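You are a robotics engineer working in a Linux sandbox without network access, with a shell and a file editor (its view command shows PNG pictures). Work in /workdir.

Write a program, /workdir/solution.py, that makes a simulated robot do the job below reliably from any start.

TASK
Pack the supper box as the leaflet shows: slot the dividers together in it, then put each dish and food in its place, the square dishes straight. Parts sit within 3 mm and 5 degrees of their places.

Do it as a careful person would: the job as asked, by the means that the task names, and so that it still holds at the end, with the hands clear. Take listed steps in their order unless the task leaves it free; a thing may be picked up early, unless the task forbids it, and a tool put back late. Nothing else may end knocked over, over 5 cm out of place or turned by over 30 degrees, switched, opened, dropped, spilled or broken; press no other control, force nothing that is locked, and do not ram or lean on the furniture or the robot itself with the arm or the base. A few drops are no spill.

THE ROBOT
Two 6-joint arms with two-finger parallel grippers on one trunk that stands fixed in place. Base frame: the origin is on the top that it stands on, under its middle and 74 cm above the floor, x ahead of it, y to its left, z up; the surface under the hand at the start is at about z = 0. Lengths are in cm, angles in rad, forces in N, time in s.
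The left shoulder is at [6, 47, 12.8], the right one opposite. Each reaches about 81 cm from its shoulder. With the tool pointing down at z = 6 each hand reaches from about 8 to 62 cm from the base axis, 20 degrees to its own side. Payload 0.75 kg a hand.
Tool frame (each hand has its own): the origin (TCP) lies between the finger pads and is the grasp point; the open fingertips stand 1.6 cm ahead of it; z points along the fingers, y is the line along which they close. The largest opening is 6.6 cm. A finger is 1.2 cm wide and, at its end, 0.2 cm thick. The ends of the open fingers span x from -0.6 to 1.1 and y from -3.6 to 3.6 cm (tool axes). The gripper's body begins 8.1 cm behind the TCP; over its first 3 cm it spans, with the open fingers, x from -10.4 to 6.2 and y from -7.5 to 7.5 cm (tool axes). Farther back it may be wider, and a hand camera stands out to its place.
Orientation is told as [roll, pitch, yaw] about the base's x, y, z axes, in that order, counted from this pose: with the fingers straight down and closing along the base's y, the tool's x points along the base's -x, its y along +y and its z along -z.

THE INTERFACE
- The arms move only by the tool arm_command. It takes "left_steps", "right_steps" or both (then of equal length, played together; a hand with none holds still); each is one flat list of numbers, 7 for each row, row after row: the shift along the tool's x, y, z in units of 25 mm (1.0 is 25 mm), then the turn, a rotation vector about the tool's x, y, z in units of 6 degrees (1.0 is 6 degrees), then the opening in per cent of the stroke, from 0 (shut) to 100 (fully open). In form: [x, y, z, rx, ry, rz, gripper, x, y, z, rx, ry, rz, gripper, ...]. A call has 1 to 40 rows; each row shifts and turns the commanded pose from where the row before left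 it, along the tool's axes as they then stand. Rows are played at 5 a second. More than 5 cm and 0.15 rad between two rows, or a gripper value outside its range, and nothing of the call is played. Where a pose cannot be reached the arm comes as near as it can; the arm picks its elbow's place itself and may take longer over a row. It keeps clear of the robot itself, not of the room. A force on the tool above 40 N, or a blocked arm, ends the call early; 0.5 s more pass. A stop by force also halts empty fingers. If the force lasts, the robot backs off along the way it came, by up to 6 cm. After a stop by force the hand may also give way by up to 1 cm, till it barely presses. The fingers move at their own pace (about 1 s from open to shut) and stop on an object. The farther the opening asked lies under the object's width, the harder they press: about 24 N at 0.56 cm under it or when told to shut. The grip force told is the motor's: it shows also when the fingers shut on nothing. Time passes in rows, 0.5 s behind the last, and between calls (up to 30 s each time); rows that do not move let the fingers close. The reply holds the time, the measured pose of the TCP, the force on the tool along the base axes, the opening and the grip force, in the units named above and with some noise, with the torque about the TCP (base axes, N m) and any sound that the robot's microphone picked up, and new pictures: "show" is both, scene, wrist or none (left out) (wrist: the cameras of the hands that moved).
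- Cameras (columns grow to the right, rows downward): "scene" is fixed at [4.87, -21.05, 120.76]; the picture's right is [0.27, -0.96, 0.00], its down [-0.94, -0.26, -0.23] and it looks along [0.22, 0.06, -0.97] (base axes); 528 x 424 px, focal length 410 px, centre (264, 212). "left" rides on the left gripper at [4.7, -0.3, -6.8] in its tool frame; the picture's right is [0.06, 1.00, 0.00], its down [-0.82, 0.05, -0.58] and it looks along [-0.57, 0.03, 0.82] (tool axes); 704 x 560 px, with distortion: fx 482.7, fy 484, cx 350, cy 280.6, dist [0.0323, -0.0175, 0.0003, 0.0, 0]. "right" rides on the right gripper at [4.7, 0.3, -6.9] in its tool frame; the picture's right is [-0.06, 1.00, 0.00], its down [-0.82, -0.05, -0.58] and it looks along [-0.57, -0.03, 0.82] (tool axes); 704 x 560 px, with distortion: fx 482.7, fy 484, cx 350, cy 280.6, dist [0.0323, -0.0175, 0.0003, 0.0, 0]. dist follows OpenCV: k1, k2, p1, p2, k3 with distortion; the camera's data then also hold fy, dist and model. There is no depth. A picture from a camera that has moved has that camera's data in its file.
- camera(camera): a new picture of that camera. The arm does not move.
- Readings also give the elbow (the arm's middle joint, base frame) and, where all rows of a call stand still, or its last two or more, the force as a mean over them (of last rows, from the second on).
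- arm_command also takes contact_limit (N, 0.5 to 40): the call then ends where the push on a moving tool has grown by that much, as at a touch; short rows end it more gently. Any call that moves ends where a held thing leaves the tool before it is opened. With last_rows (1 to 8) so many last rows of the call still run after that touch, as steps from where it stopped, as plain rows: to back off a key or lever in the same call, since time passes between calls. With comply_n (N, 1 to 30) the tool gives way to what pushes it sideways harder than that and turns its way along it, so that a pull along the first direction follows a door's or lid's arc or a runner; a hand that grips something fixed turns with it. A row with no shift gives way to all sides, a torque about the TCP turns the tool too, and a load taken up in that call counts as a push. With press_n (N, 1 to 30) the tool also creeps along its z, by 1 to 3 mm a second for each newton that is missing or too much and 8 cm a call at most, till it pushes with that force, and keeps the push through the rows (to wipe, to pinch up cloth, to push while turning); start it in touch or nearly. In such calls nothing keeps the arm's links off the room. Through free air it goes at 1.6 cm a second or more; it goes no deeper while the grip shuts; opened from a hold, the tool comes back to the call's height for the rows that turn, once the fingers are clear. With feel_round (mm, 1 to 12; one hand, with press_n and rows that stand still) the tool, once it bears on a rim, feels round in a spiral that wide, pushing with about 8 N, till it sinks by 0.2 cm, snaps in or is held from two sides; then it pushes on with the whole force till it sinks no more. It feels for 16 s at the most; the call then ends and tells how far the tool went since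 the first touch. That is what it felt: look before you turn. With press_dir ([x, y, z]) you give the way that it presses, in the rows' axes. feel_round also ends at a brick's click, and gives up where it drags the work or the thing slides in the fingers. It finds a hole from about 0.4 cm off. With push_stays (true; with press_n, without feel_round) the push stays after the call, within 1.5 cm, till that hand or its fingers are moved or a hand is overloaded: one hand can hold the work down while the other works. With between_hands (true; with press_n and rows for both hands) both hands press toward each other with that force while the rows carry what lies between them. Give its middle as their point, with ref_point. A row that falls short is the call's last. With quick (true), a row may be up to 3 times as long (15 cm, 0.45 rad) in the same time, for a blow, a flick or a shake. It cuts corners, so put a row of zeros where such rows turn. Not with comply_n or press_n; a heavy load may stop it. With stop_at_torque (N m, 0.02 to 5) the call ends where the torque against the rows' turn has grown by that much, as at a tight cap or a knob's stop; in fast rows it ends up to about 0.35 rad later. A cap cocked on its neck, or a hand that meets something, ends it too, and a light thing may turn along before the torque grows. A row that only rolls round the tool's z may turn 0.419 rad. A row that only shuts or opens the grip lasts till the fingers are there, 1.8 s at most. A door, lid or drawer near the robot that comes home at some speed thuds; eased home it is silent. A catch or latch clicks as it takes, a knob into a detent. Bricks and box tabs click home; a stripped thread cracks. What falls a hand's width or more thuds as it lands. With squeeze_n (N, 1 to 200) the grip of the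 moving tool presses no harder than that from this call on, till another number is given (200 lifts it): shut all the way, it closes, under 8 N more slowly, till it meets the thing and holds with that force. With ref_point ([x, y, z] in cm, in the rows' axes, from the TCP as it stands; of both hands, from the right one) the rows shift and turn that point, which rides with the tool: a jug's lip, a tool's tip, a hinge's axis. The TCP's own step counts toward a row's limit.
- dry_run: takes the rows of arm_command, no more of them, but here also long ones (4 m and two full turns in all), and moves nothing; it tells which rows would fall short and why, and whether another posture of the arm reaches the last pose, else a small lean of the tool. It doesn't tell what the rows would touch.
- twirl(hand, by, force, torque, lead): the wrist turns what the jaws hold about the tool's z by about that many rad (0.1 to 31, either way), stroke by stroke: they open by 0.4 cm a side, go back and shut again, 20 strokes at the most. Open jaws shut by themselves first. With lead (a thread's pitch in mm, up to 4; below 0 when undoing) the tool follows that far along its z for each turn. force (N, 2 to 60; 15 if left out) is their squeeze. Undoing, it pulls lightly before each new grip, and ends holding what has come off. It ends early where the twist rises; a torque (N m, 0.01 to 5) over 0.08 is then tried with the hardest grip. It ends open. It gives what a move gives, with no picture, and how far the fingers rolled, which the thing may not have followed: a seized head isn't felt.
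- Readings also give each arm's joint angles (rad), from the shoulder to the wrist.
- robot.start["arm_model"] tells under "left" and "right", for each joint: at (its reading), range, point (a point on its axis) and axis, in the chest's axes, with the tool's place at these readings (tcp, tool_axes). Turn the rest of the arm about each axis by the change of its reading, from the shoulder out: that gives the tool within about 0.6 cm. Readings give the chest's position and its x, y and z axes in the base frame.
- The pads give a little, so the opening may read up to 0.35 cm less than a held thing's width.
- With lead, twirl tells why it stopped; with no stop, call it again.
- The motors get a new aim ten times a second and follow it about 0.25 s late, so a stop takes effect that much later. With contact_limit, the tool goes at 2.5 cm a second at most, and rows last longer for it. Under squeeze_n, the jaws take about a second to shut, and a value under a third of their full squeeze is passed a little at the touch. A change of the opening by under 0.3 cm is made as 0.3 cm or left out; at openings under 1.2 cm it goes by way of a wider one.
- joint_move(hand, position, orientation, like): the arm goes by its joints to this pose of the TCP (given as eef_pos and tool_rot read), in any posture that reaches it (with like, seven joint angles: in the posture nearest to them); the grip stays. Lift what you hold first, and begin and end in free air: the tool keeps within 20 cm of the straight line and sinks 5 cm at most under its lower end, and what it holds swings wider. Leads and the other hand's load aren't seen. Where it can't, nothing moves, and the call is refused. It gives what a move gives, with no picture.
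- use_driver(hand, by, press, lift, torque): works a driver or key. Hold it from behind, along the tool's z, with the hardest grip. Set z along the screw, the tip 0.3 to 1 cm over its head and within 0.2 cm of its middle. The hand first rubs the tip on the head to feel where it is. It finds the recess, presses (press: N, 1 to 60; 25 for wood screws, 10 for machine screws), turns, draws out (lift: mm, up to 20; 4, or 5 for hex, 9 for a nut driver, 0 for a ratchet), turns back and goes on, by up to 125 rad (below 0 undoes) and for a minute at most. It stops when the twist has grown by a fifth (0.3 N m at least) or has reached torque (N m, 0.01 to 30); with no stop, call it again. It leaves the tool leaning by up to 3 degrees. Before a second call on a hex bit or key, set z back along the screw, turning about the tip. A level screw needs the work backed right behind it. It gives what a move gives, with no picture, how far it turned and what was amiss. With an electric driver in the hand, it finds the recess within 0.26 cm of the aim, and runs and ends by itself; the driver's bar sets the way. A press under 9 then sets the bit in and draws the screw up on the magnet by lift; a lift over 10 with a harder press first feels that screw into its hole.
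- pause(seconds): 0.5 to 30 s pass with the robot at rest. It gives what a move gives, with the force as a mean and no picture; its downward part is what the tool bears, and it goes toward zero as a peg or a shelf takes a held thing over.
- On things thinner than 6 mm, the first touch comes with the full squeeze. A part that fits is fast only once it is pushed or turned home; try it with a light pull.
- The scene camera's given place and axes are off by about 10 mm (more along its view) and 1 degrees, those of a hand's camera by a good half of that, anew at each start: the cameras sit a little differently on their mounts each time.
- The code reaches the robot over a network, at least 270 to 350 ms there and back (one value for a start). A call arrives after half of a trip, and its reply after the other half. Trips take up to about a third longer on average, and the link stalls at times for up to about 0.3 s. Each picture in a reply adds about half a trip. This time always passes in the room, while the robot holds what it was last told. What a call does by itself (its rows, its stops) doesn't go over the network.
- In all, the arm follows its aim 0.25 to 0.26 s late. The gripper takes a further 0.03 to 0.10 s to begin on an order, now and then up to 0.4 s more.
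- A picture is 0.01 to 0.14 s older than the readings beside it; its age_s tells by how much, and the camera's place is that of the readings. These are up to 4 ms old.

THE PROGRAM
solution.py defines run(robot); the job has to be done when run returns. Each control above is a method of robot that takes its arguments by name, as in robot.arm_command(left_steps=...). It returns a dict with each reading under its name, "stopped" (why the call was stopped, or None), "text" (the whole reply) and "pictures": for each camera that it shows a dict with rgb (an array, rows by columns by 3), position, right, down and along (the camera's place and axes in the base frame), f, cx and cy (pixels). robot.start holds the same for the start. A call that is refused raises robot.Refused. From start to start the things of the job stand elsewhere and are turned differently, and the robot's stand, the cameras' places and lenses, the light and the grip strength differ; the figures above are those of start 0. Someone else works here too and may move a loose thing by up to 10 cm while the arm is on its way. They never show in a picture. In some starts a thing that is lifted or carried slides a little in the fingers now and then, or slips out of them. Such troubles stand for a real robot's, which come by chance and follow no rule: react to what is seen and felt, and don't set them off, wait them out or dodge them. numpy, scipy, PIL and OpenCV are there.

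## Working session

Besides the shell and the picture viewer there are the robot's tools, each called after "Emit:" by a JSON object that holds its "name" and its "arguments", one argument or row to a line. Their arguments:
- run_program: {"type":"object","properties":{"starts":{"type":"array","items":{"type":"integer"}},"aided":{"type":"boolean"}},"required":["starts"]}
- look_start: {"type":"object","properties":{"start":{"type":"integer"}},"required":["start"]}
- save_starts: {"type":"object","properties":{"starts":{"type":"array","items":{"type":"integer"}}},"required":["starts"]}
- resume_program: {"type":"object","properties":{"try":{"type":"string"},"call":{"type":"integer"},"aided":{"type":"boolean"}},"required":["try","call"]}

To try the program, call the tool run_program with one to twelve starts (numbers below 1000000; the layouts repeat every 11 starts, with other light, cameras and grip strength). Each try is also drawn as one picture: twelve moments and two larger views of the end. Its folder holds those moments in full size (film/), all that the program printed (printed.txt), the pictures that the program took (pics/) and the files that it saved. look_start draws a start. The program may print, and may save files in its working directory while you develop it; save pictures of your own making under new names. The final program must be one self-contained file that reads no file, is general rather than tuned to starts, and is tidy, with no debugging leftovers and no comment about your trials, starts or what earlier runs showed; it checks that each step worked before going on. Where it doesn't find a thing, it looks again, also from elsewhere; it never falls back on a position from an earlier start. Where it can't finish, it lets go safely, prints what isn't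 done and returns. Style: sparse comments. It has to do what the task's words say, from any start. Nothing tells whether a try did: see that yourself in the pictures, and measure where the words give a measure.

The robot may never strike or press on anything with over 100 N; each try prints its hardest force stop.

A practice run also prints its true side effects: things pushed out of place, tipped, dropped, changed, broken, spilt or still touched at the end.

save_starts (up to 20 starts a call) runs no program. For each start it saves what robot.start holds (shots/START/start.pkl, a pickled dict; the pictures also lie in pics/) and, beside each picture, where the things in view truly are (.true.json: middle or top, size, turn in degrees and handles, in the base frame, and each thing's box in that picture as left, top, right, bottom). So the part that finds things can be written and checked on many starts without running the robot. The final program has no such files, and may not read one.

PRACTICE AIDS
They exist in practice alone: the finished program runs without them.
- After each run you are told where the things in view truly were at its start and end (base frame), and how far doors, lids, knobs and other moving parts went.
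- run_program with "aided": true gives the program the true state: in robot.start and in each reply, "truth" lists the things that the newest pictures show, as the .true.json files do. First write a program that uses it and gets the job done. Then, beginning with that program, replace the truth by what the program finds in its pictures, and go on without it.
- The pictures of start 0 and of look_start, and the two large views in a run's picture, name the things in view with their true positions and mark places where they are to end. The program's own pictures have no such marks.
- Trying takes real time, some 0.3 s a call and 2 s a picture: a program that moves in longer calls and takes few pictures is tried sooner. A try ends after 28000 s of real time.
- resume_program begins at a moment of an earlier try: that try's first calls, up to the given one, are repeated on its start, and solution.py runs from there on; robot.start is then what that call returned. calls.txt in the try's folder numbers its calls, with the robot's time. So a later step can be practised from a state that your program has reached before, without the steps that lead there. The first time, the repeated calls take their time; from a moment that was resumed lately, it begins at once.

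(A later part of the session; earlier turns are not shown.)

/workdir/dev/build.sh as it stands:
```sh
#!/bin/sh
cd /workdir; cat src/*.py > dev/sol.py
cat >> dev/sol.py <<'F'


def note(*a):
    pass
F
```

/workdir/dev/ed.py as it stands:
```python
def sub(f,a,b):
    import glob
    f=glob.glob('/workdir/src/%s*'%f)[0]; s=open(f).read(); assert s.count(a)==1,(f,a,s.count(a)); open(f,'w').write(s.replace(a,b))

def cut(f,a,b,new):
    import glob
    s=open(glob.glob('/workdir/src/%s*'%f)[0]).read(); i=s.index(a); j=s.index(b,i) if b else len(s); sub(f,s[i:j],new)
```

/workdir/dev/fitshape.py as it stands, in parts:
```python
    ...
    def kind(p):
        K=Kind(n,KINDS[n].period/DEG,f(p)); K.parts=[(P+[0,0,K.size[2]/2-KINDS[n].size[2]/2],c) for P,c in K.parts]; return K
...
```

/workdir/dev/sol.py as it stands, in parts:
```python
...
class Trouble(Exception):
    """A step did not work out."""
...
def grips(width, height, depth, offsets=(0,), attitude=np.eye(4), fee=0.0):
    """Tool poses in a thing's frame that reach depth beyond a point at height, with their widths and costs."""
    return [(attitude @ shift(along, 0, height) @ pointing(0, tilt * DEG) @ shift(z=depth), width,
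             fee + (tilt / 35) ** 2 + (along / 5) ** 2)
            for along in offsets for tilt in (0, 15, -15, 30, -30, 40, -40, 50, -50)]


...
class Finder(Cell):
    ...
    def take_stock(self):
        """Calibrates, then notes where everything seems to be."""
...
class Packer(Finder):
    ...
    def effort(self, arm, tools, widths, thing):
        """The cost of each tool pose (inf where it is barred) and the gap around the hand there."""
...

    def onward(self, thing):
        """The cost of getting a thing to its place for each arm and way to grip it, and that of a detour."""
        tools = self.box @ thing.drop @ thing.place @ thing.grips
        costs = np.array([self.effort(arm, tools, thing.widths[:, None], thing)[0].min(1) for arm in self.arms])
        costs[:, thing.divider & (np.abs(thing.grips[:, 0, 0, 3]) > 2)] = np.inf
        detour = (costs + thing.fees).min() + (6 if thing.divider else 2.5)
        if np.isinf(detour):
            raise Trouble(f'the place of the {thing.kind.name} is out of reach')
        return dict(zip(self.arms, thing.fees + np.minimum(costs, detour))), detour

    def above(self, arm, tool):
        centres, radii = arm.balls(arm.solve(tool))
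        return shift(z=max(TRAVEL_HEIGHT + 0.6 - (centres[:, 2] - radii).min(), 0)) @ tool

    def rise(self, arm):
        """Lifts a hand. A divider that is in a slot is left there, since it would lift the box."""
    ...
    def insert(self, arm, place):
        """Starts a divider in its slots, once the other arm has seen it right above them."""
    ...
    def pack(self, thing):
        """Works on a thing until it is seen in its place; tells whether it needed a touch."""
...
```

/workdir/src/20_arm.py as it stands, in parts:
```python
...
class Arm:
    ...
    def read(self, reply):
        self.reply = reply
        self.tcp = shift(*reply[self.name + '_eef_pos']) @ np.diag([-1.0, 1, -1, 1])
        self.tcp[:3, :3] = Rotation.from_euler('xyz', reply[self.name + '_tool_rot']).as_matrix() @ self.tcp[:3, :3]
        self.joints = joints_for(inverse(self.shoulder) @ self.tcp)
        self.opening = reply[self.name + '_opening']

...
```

```bash
cd /workdir; cat > w/e10.py <<'E'
exec(open('/workdir/dev/ed.py').read())
cut('80','    def onward(self, thing):','    def above(','''    def onward(self, thing):
        """The cost of getting a thing to its place for each arm and way to grip it, and that of a detour."""
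        tools = self.box @ thing.drop @ thing.place @ thing.grips
        costs = np.array([self.effort(arm, tools, thing.widths[:, None], thing)[0].min(1) for arm in self.arms])
        aside = np.abs(thing.grips[:, 0, 0, 3]) > 3
        costs[:, aside] = np.inf
        best = (costs + thing.fees).min(1, keepdims=True)
        if np.isinf(best).all():
            raise Trouble(f'the place of the {thing.kind.name} is out of reach')
        # A divider passes from hand to hand only if one of them holds it off its middle.
        passed = np.minimum(best[::-1] + 5, best + 10)
        detours = np.where(aside, passed, passed[::-1] + 5) if thing.divider else best.min() + 2.5
        return dict(zip(self.arms, thing.fees + np.minimum(costs, detours))), np.max(detours)

''')
E
python3 w/e10.py; sh dev/build.sh; (python3 w/tplan.py 0 1 2 3 4 5 & python3 w/tplan.py 6 7 8 9 10; wait) 2>&1 | cut -c1-260
```

```text
0 2s  | long d L40@0 c1.0 | short  L0@6 H40@0 c2.2 g0.24 | short  R50@1 c2.1 g0.27 | green  L0 T(21,5) R0 c1.9 g0.12 | white  L0 T(16,-5) R0 c1.9 g0.12 | blue b R0 c0.1 | omelet R0 c0.1 | salmon R0 c0.0 | radish R0 c0.8 | bean s R0 c0.8 | soy po R0 c0.1 | rice
6 2s  | long d L30@0 c0.1 | short  L0@6 H40@0 c1.3 g0.24 | short  L15@0 c1.5 g0.29 | green  L0 c1.9 g0.12 | white  L0 T(12,-1) R0 c1.9 g0.12 | blue b L0 T(15,-0) R0 c0.1 | omelet R0 c0.4 | salmon R15 c1.8 g0.14 | radish R0 c0.8 | bean s R15 c1.9 g0.16 | soy po
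1 2s  | long d L15@0 c0.5 | short  L40@0 c1.8 g0.24 | short  L0@0 c1.3 | green  L0 c1.9 g0.12 | white  L0 c2.6 g0.12 | blue b L0 T(14,0) R0 c0.2 | omelet R30 c1.3 | salmon R15 c0.3 | radish R0 c0.8 | bean s R0 T(16,-1) L0 c1.0 | soy po R30 c0.6 | rice c R15 c1
7 2s  | long d L30@0 c0.2 | short  L50@1 c2.4 g0.26 | short  L15@0 c1.4 g0.29 | green  L0 c2.0 g0.12 | white  L50 T(9,8) R0 c1.9 g0.12 | blue b R0 c0.1 | omelet R0 c0.2 | salmon R0 c0.0 | radish R0 c0.8 | bean s R0 c0.8 | soy po R0 c0.0 | rice c R0 c0.3
2 2s  | long d L0@6 H40@0 c0.1 | short  L30@0 c1.5 g0.24 | short  L40@0 c1.6 g0.24 | green  R0 c1.9 g0.12 | white  R15 c3.2 g0.04 | blue b L15 c0.8 | omelet R0 c0.1 | salmon R0 c0.0 | radish R15 c0.8 | bean s R0 c0.6 | soy po R30 c0.1 | rice c R0 c0.3
8 2s  | long d L0@0 c0.0 | short  L0@0 c0.7 | short  L0@0 c0.7 | green  L0 c1.9 g0.12 | white  L0 c1.9 g0.12 | blue b L0 c0.1 | omelet L30 c0.3 | salmon R15 T(14,-7) L0 c0.0 | radish R15 c1.6 | bean s R0 c1.1 | soy po R0 c0.2 | rice c R0 c0.4
3 2s  | long d L40@0 c1.2 | short  L50@1 c1.8 g0.26 | short  L30@0 c1.5 g0.24 | green  L15 T(25,5) R0 c1.9 g0.12 | white  R15 c3.3 g0.04 | blue b R15 c0.4 | omelet R0(o0.6) c0.1 | salmon R0 c0.0 | radish R150 c1.2 g0.25 | bean s R0 c0.6 | soy po R30 c0.1 | ric
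9 2s  | long d L15@0 c0.2 | short  L0@0 c0.9 | short  L15@0 c1.3 g0.29 | green  L15 c5.5 g-0.06 | white  L0 c2.0 g0.12 | blue b L0 c0.1 | omelet R0 T(12,-1) L15 c0.4 | salmon R40 c1.1 | radish R15 c1.1 | bean s R15 c3.2 g0.09 | soy po R15 c0.1 | rice c R0 c0.3
4 2s  | long d L30@0 c0.5 | short  L40@0 c1.7 g0.24 | short  L15@0 c1.4 g0.29 | green  L15 T(10,7) R0 c1.9 g0.12 | white  L0 T(8,11) L15 T(10,8) R0 c1.9 g0.12 | blue b R15 c0.4 | omelet R0 c0.1 | salmon R0 c0.0 | radish R15 c0.8 | bean s R0 c0.6 | soy po R0 c0
10 3s  | long d L40@0 c0.8 | short  L0@6 H40@0 H15@6 H30@0 c1.7 g0.24 | short  L40@0 c1.9 g0.24 | green  L40 T(8,-9) R0 c1.9 g0.12 | white  L15 T(13,-3) R0 c1.9 g0.12 | blue b R15 c0.4 | omelet R15 c0.2 | salmon R15 c0.1 | radish R0 c0.8 | bean s R0 c0.6 | soy
5 2s  | long d L30@0 c0.9 | short  R40@0 c1.4 g0.24 | short  R40@0 c1.3 g0.24 | green  L0 c2.7 g0.12 | white  L30 T(12,-4) R0 c1.9 g0.12 | blue b R0 c0.1 | omelet R15 c0.2 | salmon R0 c0.0 | radish R0 c0.8 | bean s R15 c1.7 g0.16 | soy po R0 c0.0 | rice c R0 c
```

```bash
cd /workdir; cat > w/e11.py <<'E'
exec(open('/workdir/dev/ed.py').read())
sub('70','fee + (tilt / 35) ** 2 + (along / 5) ** 2)','fee + ((tilt + 4 * along) / 35) ** 2 + (along / 5) ** 2)')
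E
python3 w/e11.py; sh dev/build.sh; (python3 w/tplan.py 0 1 2 3 4 5 & python3 w/tplan.py 6 7 8 9 10; wait) 2>&1 | cut -c1-130
cat > solution.py <<'E'
import sys; sys.path.insert(0,'/workdir/dev'); import harness
def body(p):
    p.take_stock()
    try:
        for t in p.things[:3]: p.pack(t)
    except harness.Trouble as e: print('FAILED',e)
def run(robot): harness.go(robot,body=body,troubles=8)
E
```

```text
0 2s  | long d L40@0 c1.0 | short  L15@6 H40@0 c2.3 g0.24 | short  R50@1 c2.1 g0.27 | green  L0 T(21,5) R0 c1.9 g0.12 | white  L0 
6 2s  | long d L30@0 c0.1 | short  L15@6 H50@1 c1.4 g0.26 | short  L15@0 c1.5 g0.29 | green  L0 c1.9 g0.12 | white  L0 T(12,-1) R0
7 2s  | long d L30@0 c0.2 | short  L50@1 c2.4 g0.26 | short  L15@0 c1.4 g0.29 | green  L0 c2.0 g0.12 | white  L50 T(9,8) R0 c1.9 g
1 2s  | long d L15@0 c0.5 | short  L40@0 c1.8 g0.24 | short  L0@0 c1.3 | green  L0 c1.9 g0.12 | white  L0 c2.6 g0.12 | blue b L0 T
2 2s  | long d L15@6 H30@0 c0.0 | short  L30@0 c1.5 g0.24 | short  L40@0 c1.6 g0.24 | green  R0 c1.9 g0.12 | white  R15 c3.2 g0.04
8 2s  | long d L0@0 c0.0 | short  L0@0 c0.7 | short  L0@0 c0.7 | green  L0 c1.9 g0.12 | white  L0 c1.9 g0.12 | blue b L0 c0.1 | om
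3 2s  | long d L40@0 c1.2 | short  L50@1 c1.8 g0.26 | short  L30@0 c1.5 g0.24 | green  L15 T(25,5) R0 c1.9 g0.12 | white  R15 c3.3
9 2s  | long d L15@0 c0.2 | short  L0@0 c0.9 | short  L15@0 c1.3 g0.29 | green  L15 c5.5 g-0.06 | white  L0 c2.0 g0.12 | blue b L0
4 2s  | long d L30@0 c0.5 | short  L40@0 c1.7 g0.24 | short  L15@0 c1.4 g0.29 | green  L15 T(10,7) R0 c1.9 g0.12 | white  L0 T(8,1
10 3s  | long d L40@0 c0.8 | short  L15@6 H30@6 H30@6 H30@0 c2.0 g0.24 | short  L40@0 c1.9 g0.24 | green  L40 T(8,-9) R0 c1.9 g0.1
5 2s  | long d L30@0 c0.9 | short  R40@0 c1.4 g0.24 | short  R40@0 c1.3 g0.24 | green  L0 c2.7 g0.12 | white  L30 T(12,-4) R0 c1.9
```

```bash
cd /workdir; sed -e 's/^            else:$/            else:\n                print(np.round(c.onward(th)[0][c.other(arm)],1)[:9], np.round(inverse(arm.hold)[:3,2:],2).T)/' w/tplan.py > w/tplan2.py; python3 w/tplan2.py 10 0 6 | cut -c1-200
```

```text
[ 0.7  1.3  1.3  2.4  2.7 12.  12.  12.7 12.7] [[ 0.26  0.   -0.97]
 [-5.82  0.   -0.18]]
[15.7 15.8 15.8 16.4 16.4 17.  17.  17.7 17.7] [[-0.5   0.   -0.87]
 [ 5.65  0.   -0.11]]
[ 0.7  1.3  1.3  2.4  2.7 12.  12.  12.7 12.7] [[ 0.5   0.   -0.87]
 [-5.65  0.   -0.11]]
10 3s  | long d L40@0 c0.8 | short  L15@6 H30@6 H30@6 H30@0 c2.0 g0.24 | short  L40@0 c1.9 g0.24 | green  L40 T(8,-9) R0 c1.9 g0.12 | white  L15 T(13,-3) R0 c1.9 g0.12 | blue b R15 c0.4 | omelet R15 c
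[ 0.7  1.2  1.3  2.3  2.4  3.5  3.6 12.7 12.7] [[ 0.26  0.   -0.97]
 [-5.82  0.   -0.18]]
0 2s  | long d L40@0 c1.0 | short  L15@6 H40@0 c2.3 g0.24 | short  R50@1 c2.1 g0.27 | green  L0 T(21,5) R0 c1.9 g0.12 | white  L0 T(16,-5) R0 c1.9 g0.12 | blue b R0 c0.1 | omelet R0 c0.1 | salmon R0 c
[0.7 1.2 1.3 2.  2.1 2.6 2.7 3.4 3.4] [[ 0.26  0.   -0.97]
 [-5.82  0.   -0.18]]
6 2s  | long d L30@0 c0.1 | short  L15@6 H50@1 c1.4 g0.26 | short  L15@0 c1.5 g0.29 | green  L0 c1.9 g0.12 | white  L0 T(12,-1) R0 c1.9 g0.12 | blue b L0 T(15,-0) R0 c0.1 | omelet R0 c0.4 | salmon R15
```

```bash
cd /workdir; cat > w/e12.py <<'E'
exec(open('/workdir/dev/ed.py').read())
sub('70','fee + ((tilt + 4 * along) / 35) ** 2 + (along / 5) ** 2)','fee + ((tilt + 7 * along) / (15 if along else 35)) ** 2)')
E
python3 w/e12.py; sh dev/build.sh; (python3 w/tplan.py 0 2 6 10 & python3 w/tplan.py 10 6 2 0; wait) 2>&1 | cut -c1-130
```

```text
0 2s  | long d L40@0 c1.0 | short  L40@6 H15@0 c1.2 g0.29 | short  R50@1 c2.1 g0.27 | green  L0 T(21,5) R0 c1.9 g0.12 | white  L0 
10 2s  | long d L40@0 c0.8 | short  L40@6 H15@0 c1.1 g0.29 | short  L40@0 c2.0 g0.24 | green  L40 T(12,-1) R0 c1.9 g0.12 | white  
2 2s  | long d L40@6 H15@0 c0.0 | short  L30@0 c1.5 g0.24 | short  L40@0 c1.6 g0.24 | green  R0 c1.9 g0.12 | white  R15 c3.2 g0.04
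6 2s  | long d L30@0 c0.1 | short  L40@6 H15@0 c1.1 g0.29 | short  L15@0 c1.5 g0.29 | green  L0 c1.9 g0.12 | white  L0 T(12,-1) R0
6 2s  | long d L30@0 c0.1 | short  L40@6 H15@0 c1.1 g0.29 | short  L15@0 c1.5 g0.29 | green  L0 c1.9 g0.12 | white  L0 T(12,-1) R0
2 2s  | long d L40@6 H15@0 c0.0 | short  L30@0 c1.5 g0.24 | short  L40@0 c1.6 g0.24 | green  R0 c1.9 g0.12 | white  R15 c3.2 g0.04
0 2s  | long d L40@0 c1.0 | short  L40@6 H15@0 c1.2 g0.29 | short  R50@1 c2.1 g0.27 | green  L0 T(21,5) R0 c1.9 g0.12 | white  L0 
10 2s  | long d L40@0 c0.8 | short  L40@6 H15@0 c1.1 g0.29 | short  L40@0 c2.0 g0.24 | green  L40 T(12,-1) R0 c1.9 g0.12 | white  
```

Emit:
{"name": "run_program", "arguments": {
  "starts": [33,34,35,36,37,38,39,40,41,42,43],
  "aided": true
}}

```text
start 33: the program ran to its end; ended at 1091 s after 488 calls; force stops 0; side effects: none; picture: runs/025_start33/film.png
truly, at the start (base frame, cm): lacquer supper box middle [37.7, -15.2, 2.2], turned -67.0 degrees; long divider middle [43.4, 18.2, 2.4], turned -99.0 degrees; short divider middle [34.5, 19.6, 2.4], turned -99.0 degrees; short divider middle [38.9, 18.9, 2.4], turned -99.0 degrees; little blue bowl middle [11.2, 3.5, 1.3], turned -157.0 degrees; square white dish middle [3.3, 16.6, 0.9], turned 41.0 degrees; square green dish middle [17.5, 17.6, 0.9], turned -172.0 degrees; simmered radish round middle [49.9, -35.9, 1.6], turned -104.0 degrees; grilled salmon piece middle [47.9, -42.1, 1.2], turned 10.0 degrees; rolled omelette slice middle [29.3, -63.6, 1.2], turned 0.0 degrees; moulded rice cake middle [20.5, -58.0, 1.9], turned 84.0 degrees; lidded soy pot middle [35.1, -45.0, 3.7], turned 158.0 degrees; pink bean sweet middle [42.5, -61.2, 1.6], turned -164.0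 degrees; food board middle [32.4, -46.0, 0.6], turned -90.0 degrees; pickled plums jar middle [68.9, 44.0, 4.3], turned -78.0 degrees; rice seasoning jar middle [67.7, 35.0, 4.8], turned -96.0 degrees
truly, at the end (base frame, cm): lacquer supper box middle [38.2, -16.1, 2.2], turned -66.0 degrees; long divider middle [38.2, -16.1, 2.4], turned -66.0 degrees; short divider middle [34.3, 19.6, 2.4], turned -98.0 degrees; short divider middle [40.2, -20.3, 5.8], turned 23.0 degrees; little blue bowl middle [11.2, 3.5, 1.3], turned -157.0 degrees; square white dish middle [3.3, 16.6, 0.9], turned 41.0 degrees; square green dish middle [17.5, 17.6, 0.9], turned -172.0 degrees; simmered radish round middle [49.9, -35.9, 1.6], turned -104.0 degrees; grilled salmon piece middle [47.9, -42.1, 1.2], turned 10.0 degrees; rolled omelette slice middle [29.3, -63.6, 1.2], turned 0.0 degrees; moulded rice cake middle [20.5, -58.0, 1.9], turned 84.0 degrees; lidded soy pot middle [35.1, -45.0, 3.7], turned 158.0 degrees; pink bean sweet middle [42.5, -61.2, 1.6], turned -164.0 degrees; leaflet middle [65.6, -13.1, 13.3], turned -90.0 degrees; food board middle [32.4, -46.0, 0.6], turned -90.0 degrees; divider rack middle [38.7, 19.0, 0.8], turned -98.0 degrees
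FAILED the short divider is not in its place

start 34: the program ran to its end; ended at 850 s after 382 calls; force stops 0; side effects: none; picture: runs/025_start34/film.png
truly, at the start (base frame, cm): lacquer supper box middle [41.9, 1.3, 2.2], turned 91.0 degrees; long divider middle [49.5, 31.8, 2.4], turned -110.0 degrees; short divider middle [41.0, 34.8, 2.4], turned -110.0 degrees; short divider middle [45.3, 33.3, 2.4], turned -110.0 degrees; little blue bowl middle [24.5, 20.1, 1.3], turned 7.0 degrees; square white dish middle [11.6, 18.5, 0.9], turned 17.0 degrees; square green dish middle [19.0, 37.7, 0.9], turned -124.0 degrees; simmered radish round middle [41.7, -46.1, 1.6], turned 33.0 degrees; grilled salmon piece middle [26.3, -26.1, 1.2], turned 135.0 degrees; rolled omelette slice middle [49.4, -29.5, 1.2], turned -7.0 degrees; lidded soy pot middle [33.3, -21.4, 3.7], turned 54.0 degrees; pink bean sweet middle [24.8, -34.1, 1.6], turned 8.0 degrees; food board middle [37.4, -31.0, 0.6], turned -90.0 degrees; divider rack middle [45.3, 33.3, 0.8], turned -110.0 degrees; leaflet middle [67.0, 5.3, 13.3], turned -91.0 degrees
truly, at the end (base frame, cm): lacquer supper box middle [42.0, 1.4, 2.2], turned 91.0 degrees; long divider middle [42.0, 1.4, 2.4], turned -89.0 degrees; short divider middle [41.9, 5.9, 2.4], turned 1.0 degrees; short divider middle [42.1, -3.1, 2.4], turned -179.0 degrees; little blue bowl middle [24.5, 20.1, 1.3], turned 7.0 degrees; square white dish middle [11.6, 18.5, 0.9], turned 17.0 degrees; square green dish middle [19.0, 37.7, 0.9], turned -124.0 degrees; simmered radish round middle [41.7, -46.1, 1.6], turned 33.0 degrees; grilled salmon piece middle [26.3, -26.1, 1.2], turned 135.0 degrees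; rolled omelette slice middle [49.4, -29.5, 1.2], turned -7.0 degrees; moulded rice cake middle [25.2, -42.6, 1.9], turned -141.0 degrees; lidded soy pot middle [33.3, -21.4, 3.7], turned 54.0 degrees; pink bean sweet middle [24.8, -34.1, 1.6], turned 8.0 degrees; food board middle [37.4, -31.0, 0.6], turned -90.0 degrees; leaflet middle [67.0, 5.3, 13.3], turned -91.0 degrees; divider rack middle [45.1, 33.4, 0.8], turned -110.0 degrees

start 35: the program ran to its end; ended at 1668 s after 631 calls; force stops 0; side effects: none; picture: runs/025_start35/film.png
truly, at the start (base frame, cm): lacquer supper box middle [26.3, -14.7, 2.2], turned 177.0 degrees; long divider middle [47.5, 14.8, 2.4], turned -109.0 degrees; short divider middle [39.0, 17.7, 2.4], turned -109.0 degrees; short divider middle [43.3, 16.3, 2.4], turned -109.0 degrees; little blue bowl middle [12.6, 27.1, 1.3], turned -144.0 degrees; square white dish middle [28.1, 7.2, 0.9], turned 108.0 degrees; square green dish middle [12.4, 6.3, 0.9], turned 88.0 degrees; simmered radish round middle [20.9, -49.3, 1.6], turned -160.0 degrees; grilled salmon piece middle [49.4, -37.3, 1.2], turned 175.0 degrees; rolled omelette slice middle [45.2, -27.6, 1.2], turned -174.0 degrees; moulded rice cake middle [44.9, -55.5, 1.9], turned -159.0 degrees; lidded soy pot middle [25.8, -60.6, 1.9], turned 0.0 degrees; pink bean sweet middle [15.8, -36.0, 1.6], turned -152.0 degrees; pickled plums jar middle [68.9, 44.0, 4.3], turned -78.0 degrees; rice seasoning jar middle [67.7, 35.0, 4.8], turned -96.0 degrees; divider rack middle [43.3, 16.3, 0.8], turned -109.0 degrees
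truly, at the end (base frame, cm): lacquer supper box middle [26.2, -14.9, 2.2], turned 177.0 degrees; long divider middle [26.2, -14.9, 2.4], turned 177.0 degrees; short divider middle [21.7, -14.7, 2.4], turned 87.0 degrees; short divider middle [42.9, 16.4, 2.4], turned -109.0 degrees; little blue bowl middle [12.6, 27.1, 1.3], turned -144.0 degrees; square white dish middle [28.1, 7.2, 0.9], turned 108.0 degrees; square green dish middle [12.4, 6.3, 0.9], turned 88.0 degrees; simmered radish round middle [20.9, -49.3, 1.6], turned -160.0 degrees; grilled salmon piece middle [49.4, -37.3, 1.2], turned 175.0 degrees; rolled omelette slice middle [45.2, -27.6, 1.2], turned -174.0 degrees; moulded rice cake middle [44.9, -55.5, 1.9], turned -159.0 degrees; lidded soy pot middle [25.8, -60.6, 1.9], turned 0.0 degrees; pink bean sweet middle [15.8, -36.0, 1.6], turned -152.0 degrees; food board middle [33.2, -44.8, 0.6], turned -91.0 degrees; divider rack middle [42.9, 16.4, 0.8], turned -109.0 degrees
Packing the long divider: the long divider did not enter its slots.
Packing the short divider: the left arm was stopped (stopped in row 11 (left hand): the held thing left the tool; the commanded pose is now the measured one).
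Packing the short divider: the short divider was not where it had been.
Packing the short divider: the short divider was not found.
Packing the short divider: the short divider was not found.
Packing the short divider: the short divider was not found.
Packing the short divider: the short divider was not found.
Packing the short divider: no camera can look there.
Packing the short divider: the short divider was not found.

start 36: the program ran to its end; ended at 707 s after 313 calls; force stops 0; side effects: none; picture: runs/025_start36/film.png
truly, at the start (base frame, cm): lacquer supper box middle [26.9, -14.1, 2.2], turned 161.0 degrees; long divider middle [52.1, 16.0, 2.4], turned -96.0 degrees; short divider middle [43.2, 17.0, 2.4], turned -96.0 degrees; short divider middle [47.6, 16.5, 2.4], turned -96.0 degrees; little blue bowl middle [50.7, -5.7, 1.3], turned -124.0 degrees; square white dish middle [14.9, 10.7, 0.9], turned 180.0 degrees; square green dish middle [21.3, 32.7, 0.9], turned -134.0 degrees; simmered radish round middle [58.8, -54.8, 1.7], turned -72.0 degrees; grilled salmon piece middle [36.2, -46.2, 2.4], turned -37.0 degrees; rolled omelette slice middle [47.4, -63.1, 1.2], turned 33.0 degrees; moulded rice cake middle [24.6, -35.6, 1.9], turned 7.0 degrees; lidded soy pot middle [52.7, -33.9, 1.9], turned -73.0 degrees; pink bean sweet middle [48.5, -50.8, 2.8], turned 169.0 degrees; food board middle [43.5, -49.1, 0.6], turned -71.0 degrees; divider rack middle [47.6, 16.5, 0.8], turned -96.0 degrees; leaflet middle [69.0, -4.4, 13.3], turned -95.0 degrees
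truly, at the end (base frame, cm): lacquer supper box middle [26.7, -14.2, 2.2], turned 161.0 degrees; long divider middle [26.7, -14.2, 2.4], turned -19.0 degrees; short divider middle [22.4, -12.8, 2.4], turned -109.0 degrees; short divider middle [31.0, -15.7, 2.4], turned -109.0 degrees; little blue bowl middle [50.7, -5.7, 1.3], turned -124.0 degrees; square white dish middle [14.9, 10.7, 0.9], turned 180.0 degrees; square green dish middle [21.3, 32.7, 0.9], turned -134.0 degrees; simmered radish round middle [58.8, -54.8, 1.7], turned -72.0 degrees; grilled salmon piece middle [36.2, -46.2, 2.4], turned -37.0 degrees; rolled omelette slice middle [47.4, -63.1, 1.2], turned 33.0 degrees; moulded rice cake middle [24.6, -35.6, 1.9], turned 7.0 degrees; lidded soy pot middle [52.7, -33.9, 1.9], turned -73.0 degrees; pink bean sweet middle [48.5, -50.8, 2.8], turned 169.0 degrees; divider rack middle [47.5, 16.5, 0.8], turned -97.0 degrees

start 37: the program ran to its end; ended at 996 s after 401 calls; force stops 0; side effects: sb short1 is still touched; picture: runs/025_start37/film.png
truly, at the start (base frame, cm): lacquer supper box middle [27.1, -10.3, 2.2], turned 160.0 degrees; long divider middle [47.2, 20.6, 2.4], turned -92.0 degrees; short divider middle [38.2, 21.0, 2.4], turned -92.0 degrees; short divider middle [42.7, 20.8, 2.4], turned -92.0 degrees; little blue bowl middle [25.8, 11.0, 1.3], turned 110.0 degrees; square white dish middle [31.2, 27.2, 0.9], turned 177.0 degrees; square green dish middle [14.3, 31.2, 0.9], turned 169.0 degrees; simmered radish round middle [16.0, -37.5, 1.6], turned -15.0 degrees; grilled salmon piece middle [36.8, -41.4, 2.4], turned -146.0 degrees; rolled omelette slice middle [35.3, -58.1, 1.2], turned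 -173.0 degrees; moulded rice cake middle [42.7, -50.0, 2.6], turned -168.0 degrees; lidded soy pot middle [44.9, -36.1, 2.5], turned 78.0 degrees; pink bean sweet middle [18.4, -29.4, 1.6], turned 50.0 degrees; divider rack middle [42.7, 20.8, 0.8], turned -92.0 degrees; food board middle [32.4, -41.0, 0.6], turned -90.0 degrees; leaflet middle [60.7, -11.7, 13.3], turned -86.0 degrees
truly, at the end (base frame, cm): lacquer supper box middle [26.8, -11.4, 4.1], turned 159.0 degrees; long divider middle [26.8, -11.4, 4.4], turned -21.0 degrees; short divider middle [37.9, 21.1, 2.4], turned -93.0 degrees; short divider middle [31.0, -12.2, 7.4], turned -110.0 degrees; little blue bowl middle [25.8, 11.0, 1.3], turned 110.0 degrees; square white dish middle [31.2, 27.2, 0.9], turned 177.0 degrees; square green dish middle [14.3, 31.2, 0.9], turned 169.0 degrees; simmered radish round middle [16.0, -37.5, 1.6], turned -15.0 degrees; grilled salmon piece middle [36.8, -41.4, 2.4], turned -146.0 degrees; rolled omelette slice middle [35.3, -58.1, 1.2], turned -173.0 degrees; moulded rice cake middle [42.7, -50.0, 2.6], turned -168.0 degrees; lidded soy pot middle [44.9, -36.1, 2.5], turned 78.0 degrees; pink bean sweet middle [18.4, -29.4, 1.6], turned 50.0 degrees; leaflet middle [60.7, -11.7, 13.3], turned -86.0 degrees; food board middle [32.4, -41.0, 0.6], turned -90.0 degrees; divider rack middle [42.4, 20.9, 0.8], turned -93.0 degrees
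Packing the short divider: the box was not found again.
Packing the short divider: the box was not found again.
Packing the short divider: the box was not found again.
Packing the short divider: the box was not found again.
Packing the short divider: the box was not found again.
Packing the short divider: the box was not found again.
Packing the short divider: the box was not found again.
Packing the short divider: the box was not found again.
Packing the short divider: the box was not found again.

start 38: the program ran to its end; ended at 698 s after 308 calls; force stops 0; side effects: none; picture: runs/025_start38/film.png
truly, at the start (base frame, cm): lacquer supper box middle [30.0, -14.3, 2.2], turned -84.0 degrees; long divider middle [37.5, 15.8, 2.4], turned -107.0 degrees; short divider middle [28.9, 18.4, 2.4], turned -107.0 degrees; short divider middle [33.2, 17.1, 2.4], turned -107.0 degrees; little blue bowl middle [8.8, 6.1, 1.3], turned -67.0 degrees; square white dish middle [55.8, 8.6, 0.9], turned 78.0 degrees; square green dish middle [16.2, 19.7, 0.9], turned 14.0 degrees; simmered radish round middle [29.7, -62.3, 1.6], turned -46.0 degrees; grilled salmon piece middle [46.3, -20.6, 1.2], turned -51.0 degrees; rolled omelette slice middle [18.2, -33.1, 1.2], turned 30.0 degrees; moulded rice cake middle [45.9, -27.7, 1.9], turned 77.0 degrees; lidded soy pot middle [45.3, -36.4, 2.5], turned 134.0 degrees; pink bean sweet middle [18.7, -41.4, 1.6], turned -163.0 degrees; divider rack middle [33.2, 17.1, 0.8], turned -107.0 degrees; food board middle [32.4, -46.0, 0.6], turned -90.0 degrees; leaflet middle [63.4, -20.8, 13.3], turned -95.0 degrees
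truly, at the end (base frame, cm): lacquer supper box middle [29.9, -14.0, 2.2], turned -84.0 degrees; long divider middle [29.9, -13.9, 2.4], turned 96.0 degrees; short divider middle [29.4, -9.4, 2.4], turned -174.0 degrees; short divider middle [30.4, -18.5, 2.4], turned -174.0 degrees; little blue bowl middle [8.8, 6.1, 1.3], turned -67.0 degrees; square white dish middle [55.8, 8.6, 0.9], turned 78.0 degrees; square green dish middle [16.2, 19.7, 0.9], turned 14.0 degrees; simmered radish round middle [29.7, -62.3, 1.6], turned -46.0 degrees; grilled salmon piece middle [46.3, -20.6, 1.2], turned -51.0 degrees; rolled omelette slice middle [18.2, -33.1, 1.2], turned 30.0 degrees; moulded rice cake middle [45.9, -27.7, 1.9], turned 77.0 degrees; lidded soy pot middle [45.3, -36.4, 2.5], turned 134.0 degrees; pink bean sweet middle [18.7, -41.4, 1.6], turned -163.0 degrees; food board middle [32.4, -46.0, 0.6], turned -90.0 degrees; divider rack middle [33.2, 17.2, 0.8], turned -107.0 degrees; leaflet middle [63.4, -20.8, 13.3], turned -95.0 degrees
Looking round: the right arm was stopped (out of reach).
Looking round: the right arm was stopped (out of reach).

start 39: the program ran to its end; ended at 840 s after 357 calls; force stops 0; side effects: none; picture: runs/025_start39/film.png
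truly, at the start (base frame, cm): lacquer supper box middle [35.4, -6.4, 2.2], turned -82.0 degrees; long divider middle [52.1, 21.4, 2.4], turned -80.0 degrees; short divider middle [43.3, 19.8, 2.4], turned -80.0 degrees; short divider middle [47.7, 20.6, 2.4], turned -80.0 degrees; little blue bowl middle [44.4, 36.0, 1.3], turned 21.0 degrees; square white dish middle [19.6, 14.8, 0.9], turned -82.0 degrees; square green dish middle [19.6, 33.4, 0.9], turned 29.0 degrees; simmered radish round middle [40.1, -56.7, 1.6], turned 143.0 degrees; grilled salmon piece middle [55.6, -14.4, 1.2], turned -62.0 degrees; rolled omelette slice middle [42.9, -30.6, 2.4], turned 16.0 degrees; moulded rice cake middle [21.5, -28.3, 1.9], turned 13.0 degrees; lidded soy pot middle [24.8, -51.3, 2.5], turned 36.0 degrees; pink bean sweet middle [50.0, -28.9, 1.6], turned 44.0 degrees; divider rack middle [47.7, 20.6, 0.8], turned -80.0 degrees; food board middle [37.4, -41.0, 0.6], turned -90.0 degrees; leaflet middle [70.2, -14.3, 13.3], turned -89.0 degrees
truly, at the end (base frame, cm): lacquer supper box middle [35.4, -6.0, 2.2], turned -83.0 degrees; long divider middle [35.4, -6.0, 2.4], turned -83.0 degrees; short divider middle [34.8, -1.4, 2.4], turned -173.0 degrees; short divider middle [36.0, -10.5, 2.4], turned -173.0 degrees; little blue bowl middle [44.4, 36.0, 1.3], turned 21.0 degrees; square white dish middle [19.6, 14.8, 0.9], turned -82.0 degrees; square green dish middle [19.6, 33.4, 0.9], turned 29.0 degrees; simmered radish round middle [40.1, -56.7, 1.6], turned 143.0 degrees; grilled salmon piece middle [55.6, -14.4, 1.2], turned -62.0 degrees; rolled omelette slice middle [42.9, -30.6, 2.4], turned 16.0 degrees; moulded rice cake middle [21.5, -28.3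, 1.9], turned 13.0 degrees; lidded soy pot middle [24.8, -51.3, 2.5], turned 36.0 degrees; pink bean sweet middle [56.7, -34.0, 1.6], turned 39.0 degrees; divider rack middle [47.5, 20.6, 0.8], turned -80.0 degrees

start 40: the program ran to its end; ended at 984 s after 418 calls; force stops 0; side effects: none; picture: runs/025_start40/film.png
truly, at the start (base frame, cm): lacquer supper box middle [27.9, -10.2, 2.2], turned 74.0 degrees; long divider middle [50.3, 25.3, 2.4], turned -87.0 degrees; short divider middle [41.3, 24.8, 2.4], turned -87.0 degrees; short divider middle [45.8, 25.0, 2.4], turned -87.0 degrees; little blue bowl middle [50.1, -12.8, 1.3], turned -24.0 degrees; square white dish middle [67.9, 17.5, 0.9], turned 19.0 degrees; square green dish middle [14.1, 22.5, 0.9], turned 81.0 degrees; simmered radish round middle [26.1, -32.9, 1.6], turned -70.0 degrees; grilled salmon piece middle [54.5, -28.5, 1.2], turned 172.0 degrees; rolled omelette slice middle [33.8, -52.1, 2.4], turned 4.0 degrees; moulded rice cake middle [25.0, -51.9, 1.9], turned 127.0 degrees; lidded soy pot middle [51.4, -45.7, 2.5], turned -42.0 degrees; pink bean sweet middle [49.1, -36.5, 1.6], turned 12.0 degrees; food board middle [37.4, -41.0, 0.6], turned -90.0 degrees; divider rack middle [45.8, 25.0, 0.8], turned -87.0 degrees; leaflet middle [68.1, -11.1, 13.3], turned -89.0 degrees
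truly, at the end (base frame, cm): lacquer supper box middle [27.7, -10.2, 2.2], turned 74.0 degrees; long divider middle [27.9, -10.2, 5.6], turned -106.0 degrees; short divider middle [41.4, 24.8, 2.4], turned -87.0 degrees; short divider middle [45.9, 25.0, 2.4], turned -87.0 degrees; little blue bowl middle [41.3, -17.2, 1.3], turned -27.0 degrees; square white dish middle [67.9, 17.5, 0.9], turned 19.0 degrees; square green dish middle [14.1, 22.5, 0.9], turned 81.0 degrees; simmered radish round middle [26.1, -32.9, 1.6], turned -70.0 degrees; grilled salmon piece middle [54.5, -28.5, 1.2], turned 172.0 degrees; rolled omelette slice middle [33.8, -52.1, 2.4], turned 4.0 degrees; moulded rice cake middle [25.0, -51.9, 1.9], turned 127.0 degrees; lidded soy pot middle [51.4, -45.7, 2.5], turned -42.0 degrees; pink bean sweet middle [49.1, -36.5, 1.6], turned 12.0 degrees; food board middle [37.4, -41.0, 0.6], turned -90.0 degrees; leaflet middle [68.1, -11.1, 13.3], turned -89.0 degrees; divider rack middle [45.9, 25.0, 0.8], turned -87.0 degrees
FAILED the long divider is not in its place

start 41: the program ran to its end; ended at 1205 s after 522 calls; force stops 0; side effects: none; picture: runs/025_start41/film.png
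truly, at the start (base frame, cm): lacquer supper box middle [23.1, 7.2, 2.2], turned -7.0 degrees; long divider middle [51.1, 29.6, 2.4], turned -89.0 degrees; short divider middle [42.1, 29.5, 2.4], turned -89.0 degrees; short divider middle [46.6, 29.6, 2.4], turned -89.0 degrees; little blue bowl middle [30.1, 25.1, 1.3], turned 2.0 degrees; square white dish middle [15.8, 30.5, 0.9], turned -146.0 degrees; square green dish middle [23.5, 40.2, 0.9], turned -71.0 degrees; simmered radish round middle [45.3, -29.5, 1.6], turned 108.0 degrees; grilled salmon piece middle [49.0, -6.1, 1.2], turned -166.0 degrees; rolled omelette slice middle [20.4, -15.7, 1.2], turned -51.0 degrees; moulded rice cake middle [39.8, -17.9, 3.1], turned 25.0 degrees; lidded soy pot middle [38.7, -28.6, 3.7], turned 100.0 degrees; pink bean sweet middle [20.0, -36.3, 1.6], turned -29.0 degrees; divider rack middle [46.6, 29.6, 0.8], turned -89.0 degrees; food board middle [32.4, -26.0, 0.6], turned -90.0 degrees; leaflet middle [66.0, 7.0, 13.3], turned -90.0 degrees
truly, at the end (base frame, cm): lacquer supper box middle [22.8, 10.2, 2.2], turned -4.0 degrees; long divider middle [22.8, 10.2, 2.4], turned 176.0 degrees; short divider middle [27.3, 9.5, 5.1], turned -94.0 degrees; short divider middle [18.3, 10.5, 2.4], turned -94.0 degrees; little blue bowl middle [30.1, 25.1, 1.3], turned 2.0 degrees; square white dish middle [15.8, 30.5, 0.9], turned -146.0 degrees; square green dish middle [23.5, 40.2, 0.9], turned -71.0 degrees; simmered radish round middle [45.3, -29.5, 1.6], turned 108.0 degrees; grilled salmon piece middle [49.0, -6.1, 1.2], turned -166.0 degrees; rolled omelette slice middle [20.4, -15.7, 1.2], turned -51.0 degrees; moulded rice cake middle [39.8, -17.9, 3.1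], turned 25.0 degrees; lidded soy pot middle [38.7, -28.6, 3.7], turned 100.0 degrees; pink bean sweet middle [20.0, -36.3, 1.6], turned -29.0 degrees; food board middle [32.4, -26.0, 0.6], turned -90.0 degrees; rice vinegar bottle middle [68.9, -45.0, 10.0], turned -99.0 degrees; pickled shallots jar middle [67.7, -55.0, 4.5], turned -86.0 degrees
Taking stock: no camera can look there.
FAILED the short divider is not in its place

start 42: the program ran to its end; ended at 1251 s after 528 calls; force stops 0; side effects: none; picture: runs/025_start42/film.png
truly, at the start (base frame, cm): lacquer supper box middle [38.1, 1.9, 2.2], turned -177.0 degrees; long divider middle [53.2, 34.9, 2.4], turned -86.0 degrees; short divider middle [44.3, 34.4, 2.4], turned -86.0 degrees; short divider middle [48.7, 34.6, 2.4], turned -86.0 degrees; little blue bowl middle [28.6, 18.2, 1.3], turned -42.0 degrees; square white dish middle [22.9, 30.3, 0.9], turned -29.0 degrees; square green dish middle [25.0, 46.6, 0.9], turned -127.0 degrees; simmered radish round middle [23.9, -37.1, 1.6], turned -108.0 degrees; grilled salmon piece middle [49.9, -16.1, 1.2], turned -88.0 degrees; rolled omelette slice middle [33.9, -19.6, 2.1], turned 43.0 degrees; moulded rice cake middle [42.9, -25.1, 3.1], turned 123.0 degrees; lidded soy pot middle [52.4, -29.3, 2.5], turned -108.0 degrees; pink bean sweet middle [31.3, -45.0, 2.8], turned -31.0 degrees; divider rack middle [48.7, 34.6, 0.8], turned -86.0 degrees; food board middle [37.4, -33.1, 0.6], turned -91.0 degrees; leaflet middle [68.2, 0.2, 13.3], turned -94.0 degrees
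truly, at the end (base frame, cm): lacquer supper box middle [38.4, 2.4, 2.2], turned -176.0 degrees; long divider middle [38.4, 2.4, 2.4], turned 4.0 degrees; short divider middle [43.0, 2.7, 2.4], turned 94.0 degrees; short divider middle [33.9, 2.1, 2.4], turned -86.0 degrees; little blue bowl middle [28.6, 18.2, 1.3], turned -42.0 degrees; simmered radish round middle [23.9, -37.1, 1.6], turned -108.0 degrees; grilled salmon piece middle [49.9, -16.1, 1.2], turned -88.0 degrees; rolled omelette slice middle [33.9, -19.6, 2.1], turned 43.0 degrees; moulded rice cake middle [42.9, -25.1, 3.1], turned 123.0 degrees; lidded soy pot middle [52.4, -29.3, 2.5], turned -108.0 degrees; pink bean sweet middle [31.3, -45.0, 2.8], turned -31.0 degrees; food board middle [37.4, -33.1, 0.6], turned -91.0 degrees; leaflet middle [68.2, 0.2, 13.3], turned -94.0 degrees

start 43: the program ran to its end; ended at 825 s after 364 calls; force stops 0; side effects: none; picture: runs/025_start43/film.png
truly, at the start (base frame, cm): lacquer supper box middle [31.5, -14.6, 2.2], turned -32.0 degrees; long divider middle [43.3, 16.6, 2.4], turned -105.0 degrees; short divider middle [34.6, 18.9, 2.4], turned -105.0 degrees; short divider middle [38.9, 17.8, 2.4], turned -105.0 degrees; little blue bowl middle [20.8, 6.9, 1.3], turned 92.0 degrees; square white dish middle [14.1, 25.8, 0.9], turned 133.0 degrees; square green dish middle [61.6, 13.2, 0.9], turned 110.0 degrees; simmered radish round middle [53.8, -39.3, 1.6], turned 3.0 degrees; grilled salmon piece middle [53.1, -19.1, 1.2], turned 175.0 degrees; rolled omelette slice middle [24.3, -34.1, 1.2], turned 177.0 degrees; moulded rice cake middle [29.8, -49.8, 3.1], turned -72.0 degrees; lidded soy pot middle [37.6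, -45.6, 3.7], turned -126.0 degrees; pink bean sweet middle [23.8, -41.0, 1.6], turned -24.0 degrees; divider rack middle [38.9, 17.8, 0.8], turned -105.0 degrees; food board middle [38.0, -47.0, 0.6], turned -90.0 degrees; leaflet middle [67.9, -17.6, 13.3], turned -87.0 degrees
truly, at the end (base frame, cm): lacquer supper box middle [31.6, -14.4, 2.2], turned -32.0 degrees; long divider middle [31.7, -14.4, 2.4], turned -32.0 degrees; short divider middle [27.8, -12.0, 2.4], turned -122.0 degrees; short divider middle [35.5, -16.8, 2.4], turned 58.0 degrees; little blue bowl middle [20.8, 6.9, 1.3], turned 92.0 degrees; square white dish middle [14.1, 25.8, 0.9], turned 133.0 degrees; square green dish middle [61.6, 13.2, 0.9], turned 110.0 degrees; grilled salmon piece middle [53.1, -19.1, 1.2], turned 175.0 degrees; rolled omelette slice middle [24.3, -34.1, 1.2], turned 177.0 degrees; moulded rice cake middle [29.8, -49.8, 3.1], turned -72.0 degrees; lidded soy pot middle [37.6, -45.6, 3.7], turned -126.0 degrees; pink bean sweet middle [23.8, -41.0, 1.6], turned -24.0 degrees; food board middle [38.0, -47.0, 0.6], turned -90.0 degrees; leaflet middle [67.9, -17.6, 13.3], turned -87.0 degrees; divider rack middle [38.8, 17.8, 0.8], turned -104.0 degrees
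Packing the long divider: the long divider was not where it had been.
Packing the long divider: the long divider was not where it had been.
```

```bash
cd /workdir; for s in 33 34 35 36 37 38 39 40 41 42 43; do echo "== $s"; grep -E " (hover|ends|coax|seat|PRINT) " runs/025_start$s/log.txt | awk '{ $2="";$3=""; print}' | awk '/hover/{h=$0;n++;next} /ends/{print n"x" h; n=0} {print}' | head -14 | cut -c1-130; done
```

```text
== 33
5x156   hover [[-0.03 -0.03 4.2 ] [-0.03 -0. 4.03]] [0.06 0.26 0.29]
166   ends [[-0.09 0.1 3.05] [-0.12 0.01 1.97]]
173   seat 3.20 2.73
2x241   hover [[-0.01 -0.01 4.27] [-0.01 0.01 4.21]] [0.01 0.01 0.11]
251   ends [[0.32 0. 2.98] [0.3 0.15 3.89]]
258   coax [-9.18 -0.27 2.06]
275   coax [-9.17 0.09 2.01]
293   coax [-9.32 0.13 1.79]
310   coax [-9.13 0.07 2.03]
327   coax [-9.2 0.14 1.91]
344   coax [-9.17 0.16 1.98]
365   coax [-9.14 0.18 2.03]
384   seat -2.91 3.15
400   coax [-9.19 0.18 1.96]
== 34
2x143   hover [[-0.02 0.05 4.3 ] [-0.02 0.08 4.24]] [0.13 0.13 0.31]
154   ends [[0.13 0.11 1.33] [0.05 0.16 3.38]]
161   coax [-13.39 -0.11 1.65]
186   seat -2.41 1.55
5x257   hover [[-0.03 -0.02 4.24] [-0.03 0.01 4.25]] [0.02 0.09 0.14]
267   ends [[ 0.22 -0.16 1.78] [ 0.18 -0.13 2.95]]
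274   seat 3.20 2.92
4x340   hover [[0.03 0.02 4.44] [0.03 0.04 4.47]] [0.09 0.06 0.08]
352   ends [[-0.64 -0.02 2.6 ] [-0.64 -0.13 2.37]]
359   seat 1.69 2.48
== 35
2x141   hover [[ 0.05 -0.01 4.27] [ 0.05 -0.01 4.24]] [0.03 0.05 0.02]
151   ends [[-0.11 -0.4 3.63] [-0.11 -0.41 3.6 ]]
151   PRINT Packing the long divider: the long divider did not enter its slots.
2x167   hover [[-0.03 -0.05 4.34] [-0.03 -0.02 4.27]] [0.04 0.07 0.08]
178   ends [[-0.03 0.09 2.53] [-0.03 0.05 2.58]]
185   seat -0.12 2.53
225   PRINT Packing the short divider: the left arm was stopped (stopped in row 11 (left hand): the held thing left the tool; the 
233   PRINT Packing the short divider: the short divider was not where it had been.
2x281   hover [[ 0.02 -0.06 4.28] [ 0.02 -0.06 4.31]] [0.03 0.1 0.12]
293   ends [[-0.06 0.15 3.71] [-0.12 0.08 2.23]]
300   coax [ 9.01 -0.1 1.8 ]
316   seat -0.41 2.17
399   PRINT Packing the short divider: the short divider was not found.
447   PRINT Packing the short divider: the short divider was not found.
== 36
2x129   hover [[ 0.04 0.09 4.24] [ 0.04 -0.04 4.25]] [0.01 0.07 0.14]
140   ends [[0.07 0.07 2.19] [0.06 0.01 1.78]]
147   seat 3.20 2.18
2x201   hover [[-0.03 -0.07 4.22] [-0.03 0.02 4.2 ]] [0.01 0.02 0.33]
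212   ends [[-0.19 -0.01 2.68] [-0.2 -0.1 1.96]]
219   seat -1.89 2.36
2x270   hover [[ 0.03 -0.04 4.1 ] [ 0.03 0.01 4.16]] [0.11 0.1 0.2 ]
281   ends [[0.54 0.05 2.67] [0.54 0.01 2.32]]
288   seat -1.46 2.52
== 37
2x122   hover [[ 0. -0.05 4.31] [ 0. -0.01 4.34]] [0.05 0.07 0.13]
133   ends [[-0.04 0.02 2.98] [-0.06 0.08 1.94]]
140   seat 3.20 2.72
5x221   hover [[ 0.07 -0.02 4.39] [ 0.07 -0.01 4.43]] [0.83 0.12 0.12]
233   ends [[ 0.41 -0.07 3.78] [ 0.12 -0.03 0.6 ]]
264   PRINT Packing the short divider: the box was not found again.
280   PRINT Packing the short divider: the box was not found again.
297   PRINT Packing the short divider: the box was not found again.
314   PRINT Packing the short divider: the box was not found again.
333   PRINT Packing the short divider: the box was not found again.
351   PRINT Packing the short divider: the box was not found again.
368   PRINT Packing the short divider: the box was not found again.
384   PRINT Packing the short divider: the box was not found again.
401   PRINT Packing the short divider: the box was not found again.
== 38
83   PRINT Looking round: the right arm was stopped (out of reach).
84   PRINT Looking round: the right arm was stopped (out of reach).
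2x123   hover [[-0.05 -0.02 4.19] [-0.05 0.01 4.26]] [0.01 0.08 0.09]
133   ends [[-0.54 -0.06 1.62] [-0.55 0.02 2.03]]
140   seat 2.35 1.89
2x193   hover [[0. 0.08 4.13] [0. 0.08 4.19]] [0.03 0.04 0.02]
204   ends [[-0.04 -0.07 3.47] [-0.14 0.06 1.63]]
211   seat -3.20 3.12
2x267   hover [[ 0.04 0.01 4.21] [ 0.04 -0. 4.16]] [0.01 0.08 0.11]
276   ends [[0.13 0.09 2.26] [0.11 0.16 3. ]]
283   seat 3.20 2.91
== 39
2x126   hover [[-0.02 0.05 4.45] [-0.02 -0.08 4.46]] [0.15 0.13 0.32]
135   ends [[-0.42 0.82 1.87] [-0.44 -0.08 1.68]]
143   coax [13.46 -0.37 -0.37]
159   seat 3.20 2.12
186   seat 3.20 -0.03
2x246   hover [[ 0.01 0.03 4.45] [ 0.01 -0. 4.42]] [0.04 0.07 0.06]
256   ends [[-0.11 -0.07 3.36] [-0.11 -0.07 3.33]]
263   seat 0.23 3.31
3x319   hover [[-0.07 0.03 4.4 ] [-0.07 0.02 4.4 ]] [0.12 0.11 0.12]
329   ends [[ 0.01 0.07 2.39] [ 0.01 -0.06 2.37]]
336   seat 0.26 2.32
== 40
5x177   hover [[-0.08 -0. 4.3 ] [-0.08 0.02 4.22]] [0.16 0.03 0.1 ]
187   ends [[ 0.24 -0.01 3.07] [ 0.22 0.14 4.11]]
194   coax [-13.57 -0.24 2. ]
211   coax [-13.4 -0.39 1.82]
228   coax [-13.37 -0.4 1.81]
245   coax [-13.39 -0.37 1.83]
263   coax [-14.05 -0.44 1.85]
280   coax [-13.3 -0.47 1.81]
297   coax [-13.38 -0.47 1.74]
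314   coax [-13.37 -0.46 1.77]
332   coax [-13.33 -0.37 1.74]
349   coax [-13.29 -0.37 1.83]
366   coax [-13.42 -0.4 1.8 ]
384   coax [-13.39 -0.38 1.75]
== 41
56   PRINT Taking stock: no camera can look there.
4x128   hover [[ 0.01 0.02 4.3 ] [ 0.01 -0.02 4.28]] [0.03 0.04 0.07]
139   ends [[ 0. -0.22 2.12] [ 0. -0.09 2.46]]
146   seat -0.29 2.33
2x202   hover [[ 0.05 -0.03 4.27] [ 0.05 -0.01 4.28]] [0.04 0.06 0.01]
212   ends [[ 0.02 0.08 2.09] [-0. 0.09 2.91]]
219   seat -3.20 2.80
4x280   hover [[-0.02 0.03 4.2 ] [-0.02 -0.03 4.2 ]] [0.01 0.1 0.09]
292   ends [[ 0.64 0.04 1.84] [ 0.52 -0.12 3.93]]
299   coax [-9.48 0.18 2.04]
321   seat -3.20 2.74
337   coax [-9.49 0.03 2.09]
354   seat -3.20 2.88
369   coax [-9.5 -0.2 2.05]
== 42
2x126   hover [[ 0.04 -0.02 4.39] [ 0.04 0.06 4.41]] [0. 0.03 0.32]
135   ends [[0.04 0.06 2.92] [0.02 0.11 2.09]]
142   seat -3.20 2.64
4x206   hover [[ 0. -0.06 4.1 ] [ 0. -0.06 4.11]] [0.09 0.01 0.02]
216   ends [[ 0.23 -0.19 2.96] [ 0.2 0.21 3.95]]
223   coax [-9.35 -0.26 2.07]
242   coax [-9.29 -0.32 1.95]
262   coax [-9.2 -0.36 2.01]
281   coax [-9.18 -0.34 1.93]
300   coax [-9.18 -0.36 1.98]
319   coax [-8.96 -0.4 -0.68]
336   coax [-9.09 -0.61 3.43]
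357   coax [-9.14 -0.31 2.03]
377   coax [-9.03 -0.27 1.78]
== 43
100   PRINT Packing the long divider: the long divider was not where it had been.
108   PRINT Packing the long divider: the long divider was not where it had been.
2x140   hover [[0.06 0.07 4.21] [0.06 0.04 4.31]] [0.1 0.02 0.06]
151   ends [[0.46 0.13 3.18] [0.36 0.03 0.85]]
158   seat 3.20 2.58
2x229   hover [[0.02 0.07 4.2 ] [0.02 0.08 4.24]] [0.03 0.07 0.02]
239   ends [[-0.04 -0.08 2.39] [-0.04 -0.01 2.32]]
246   seat 0.71 2.39
5x325   hover [[-0.03 -0. 4.43] [-0.03 0.02 4.41]] [0.06 0.07 0.1 ]
335   ends [[-0.12 0.04 2.66] [-0.12 0.06 2.49]]
342   seat 0.31 2.53
```

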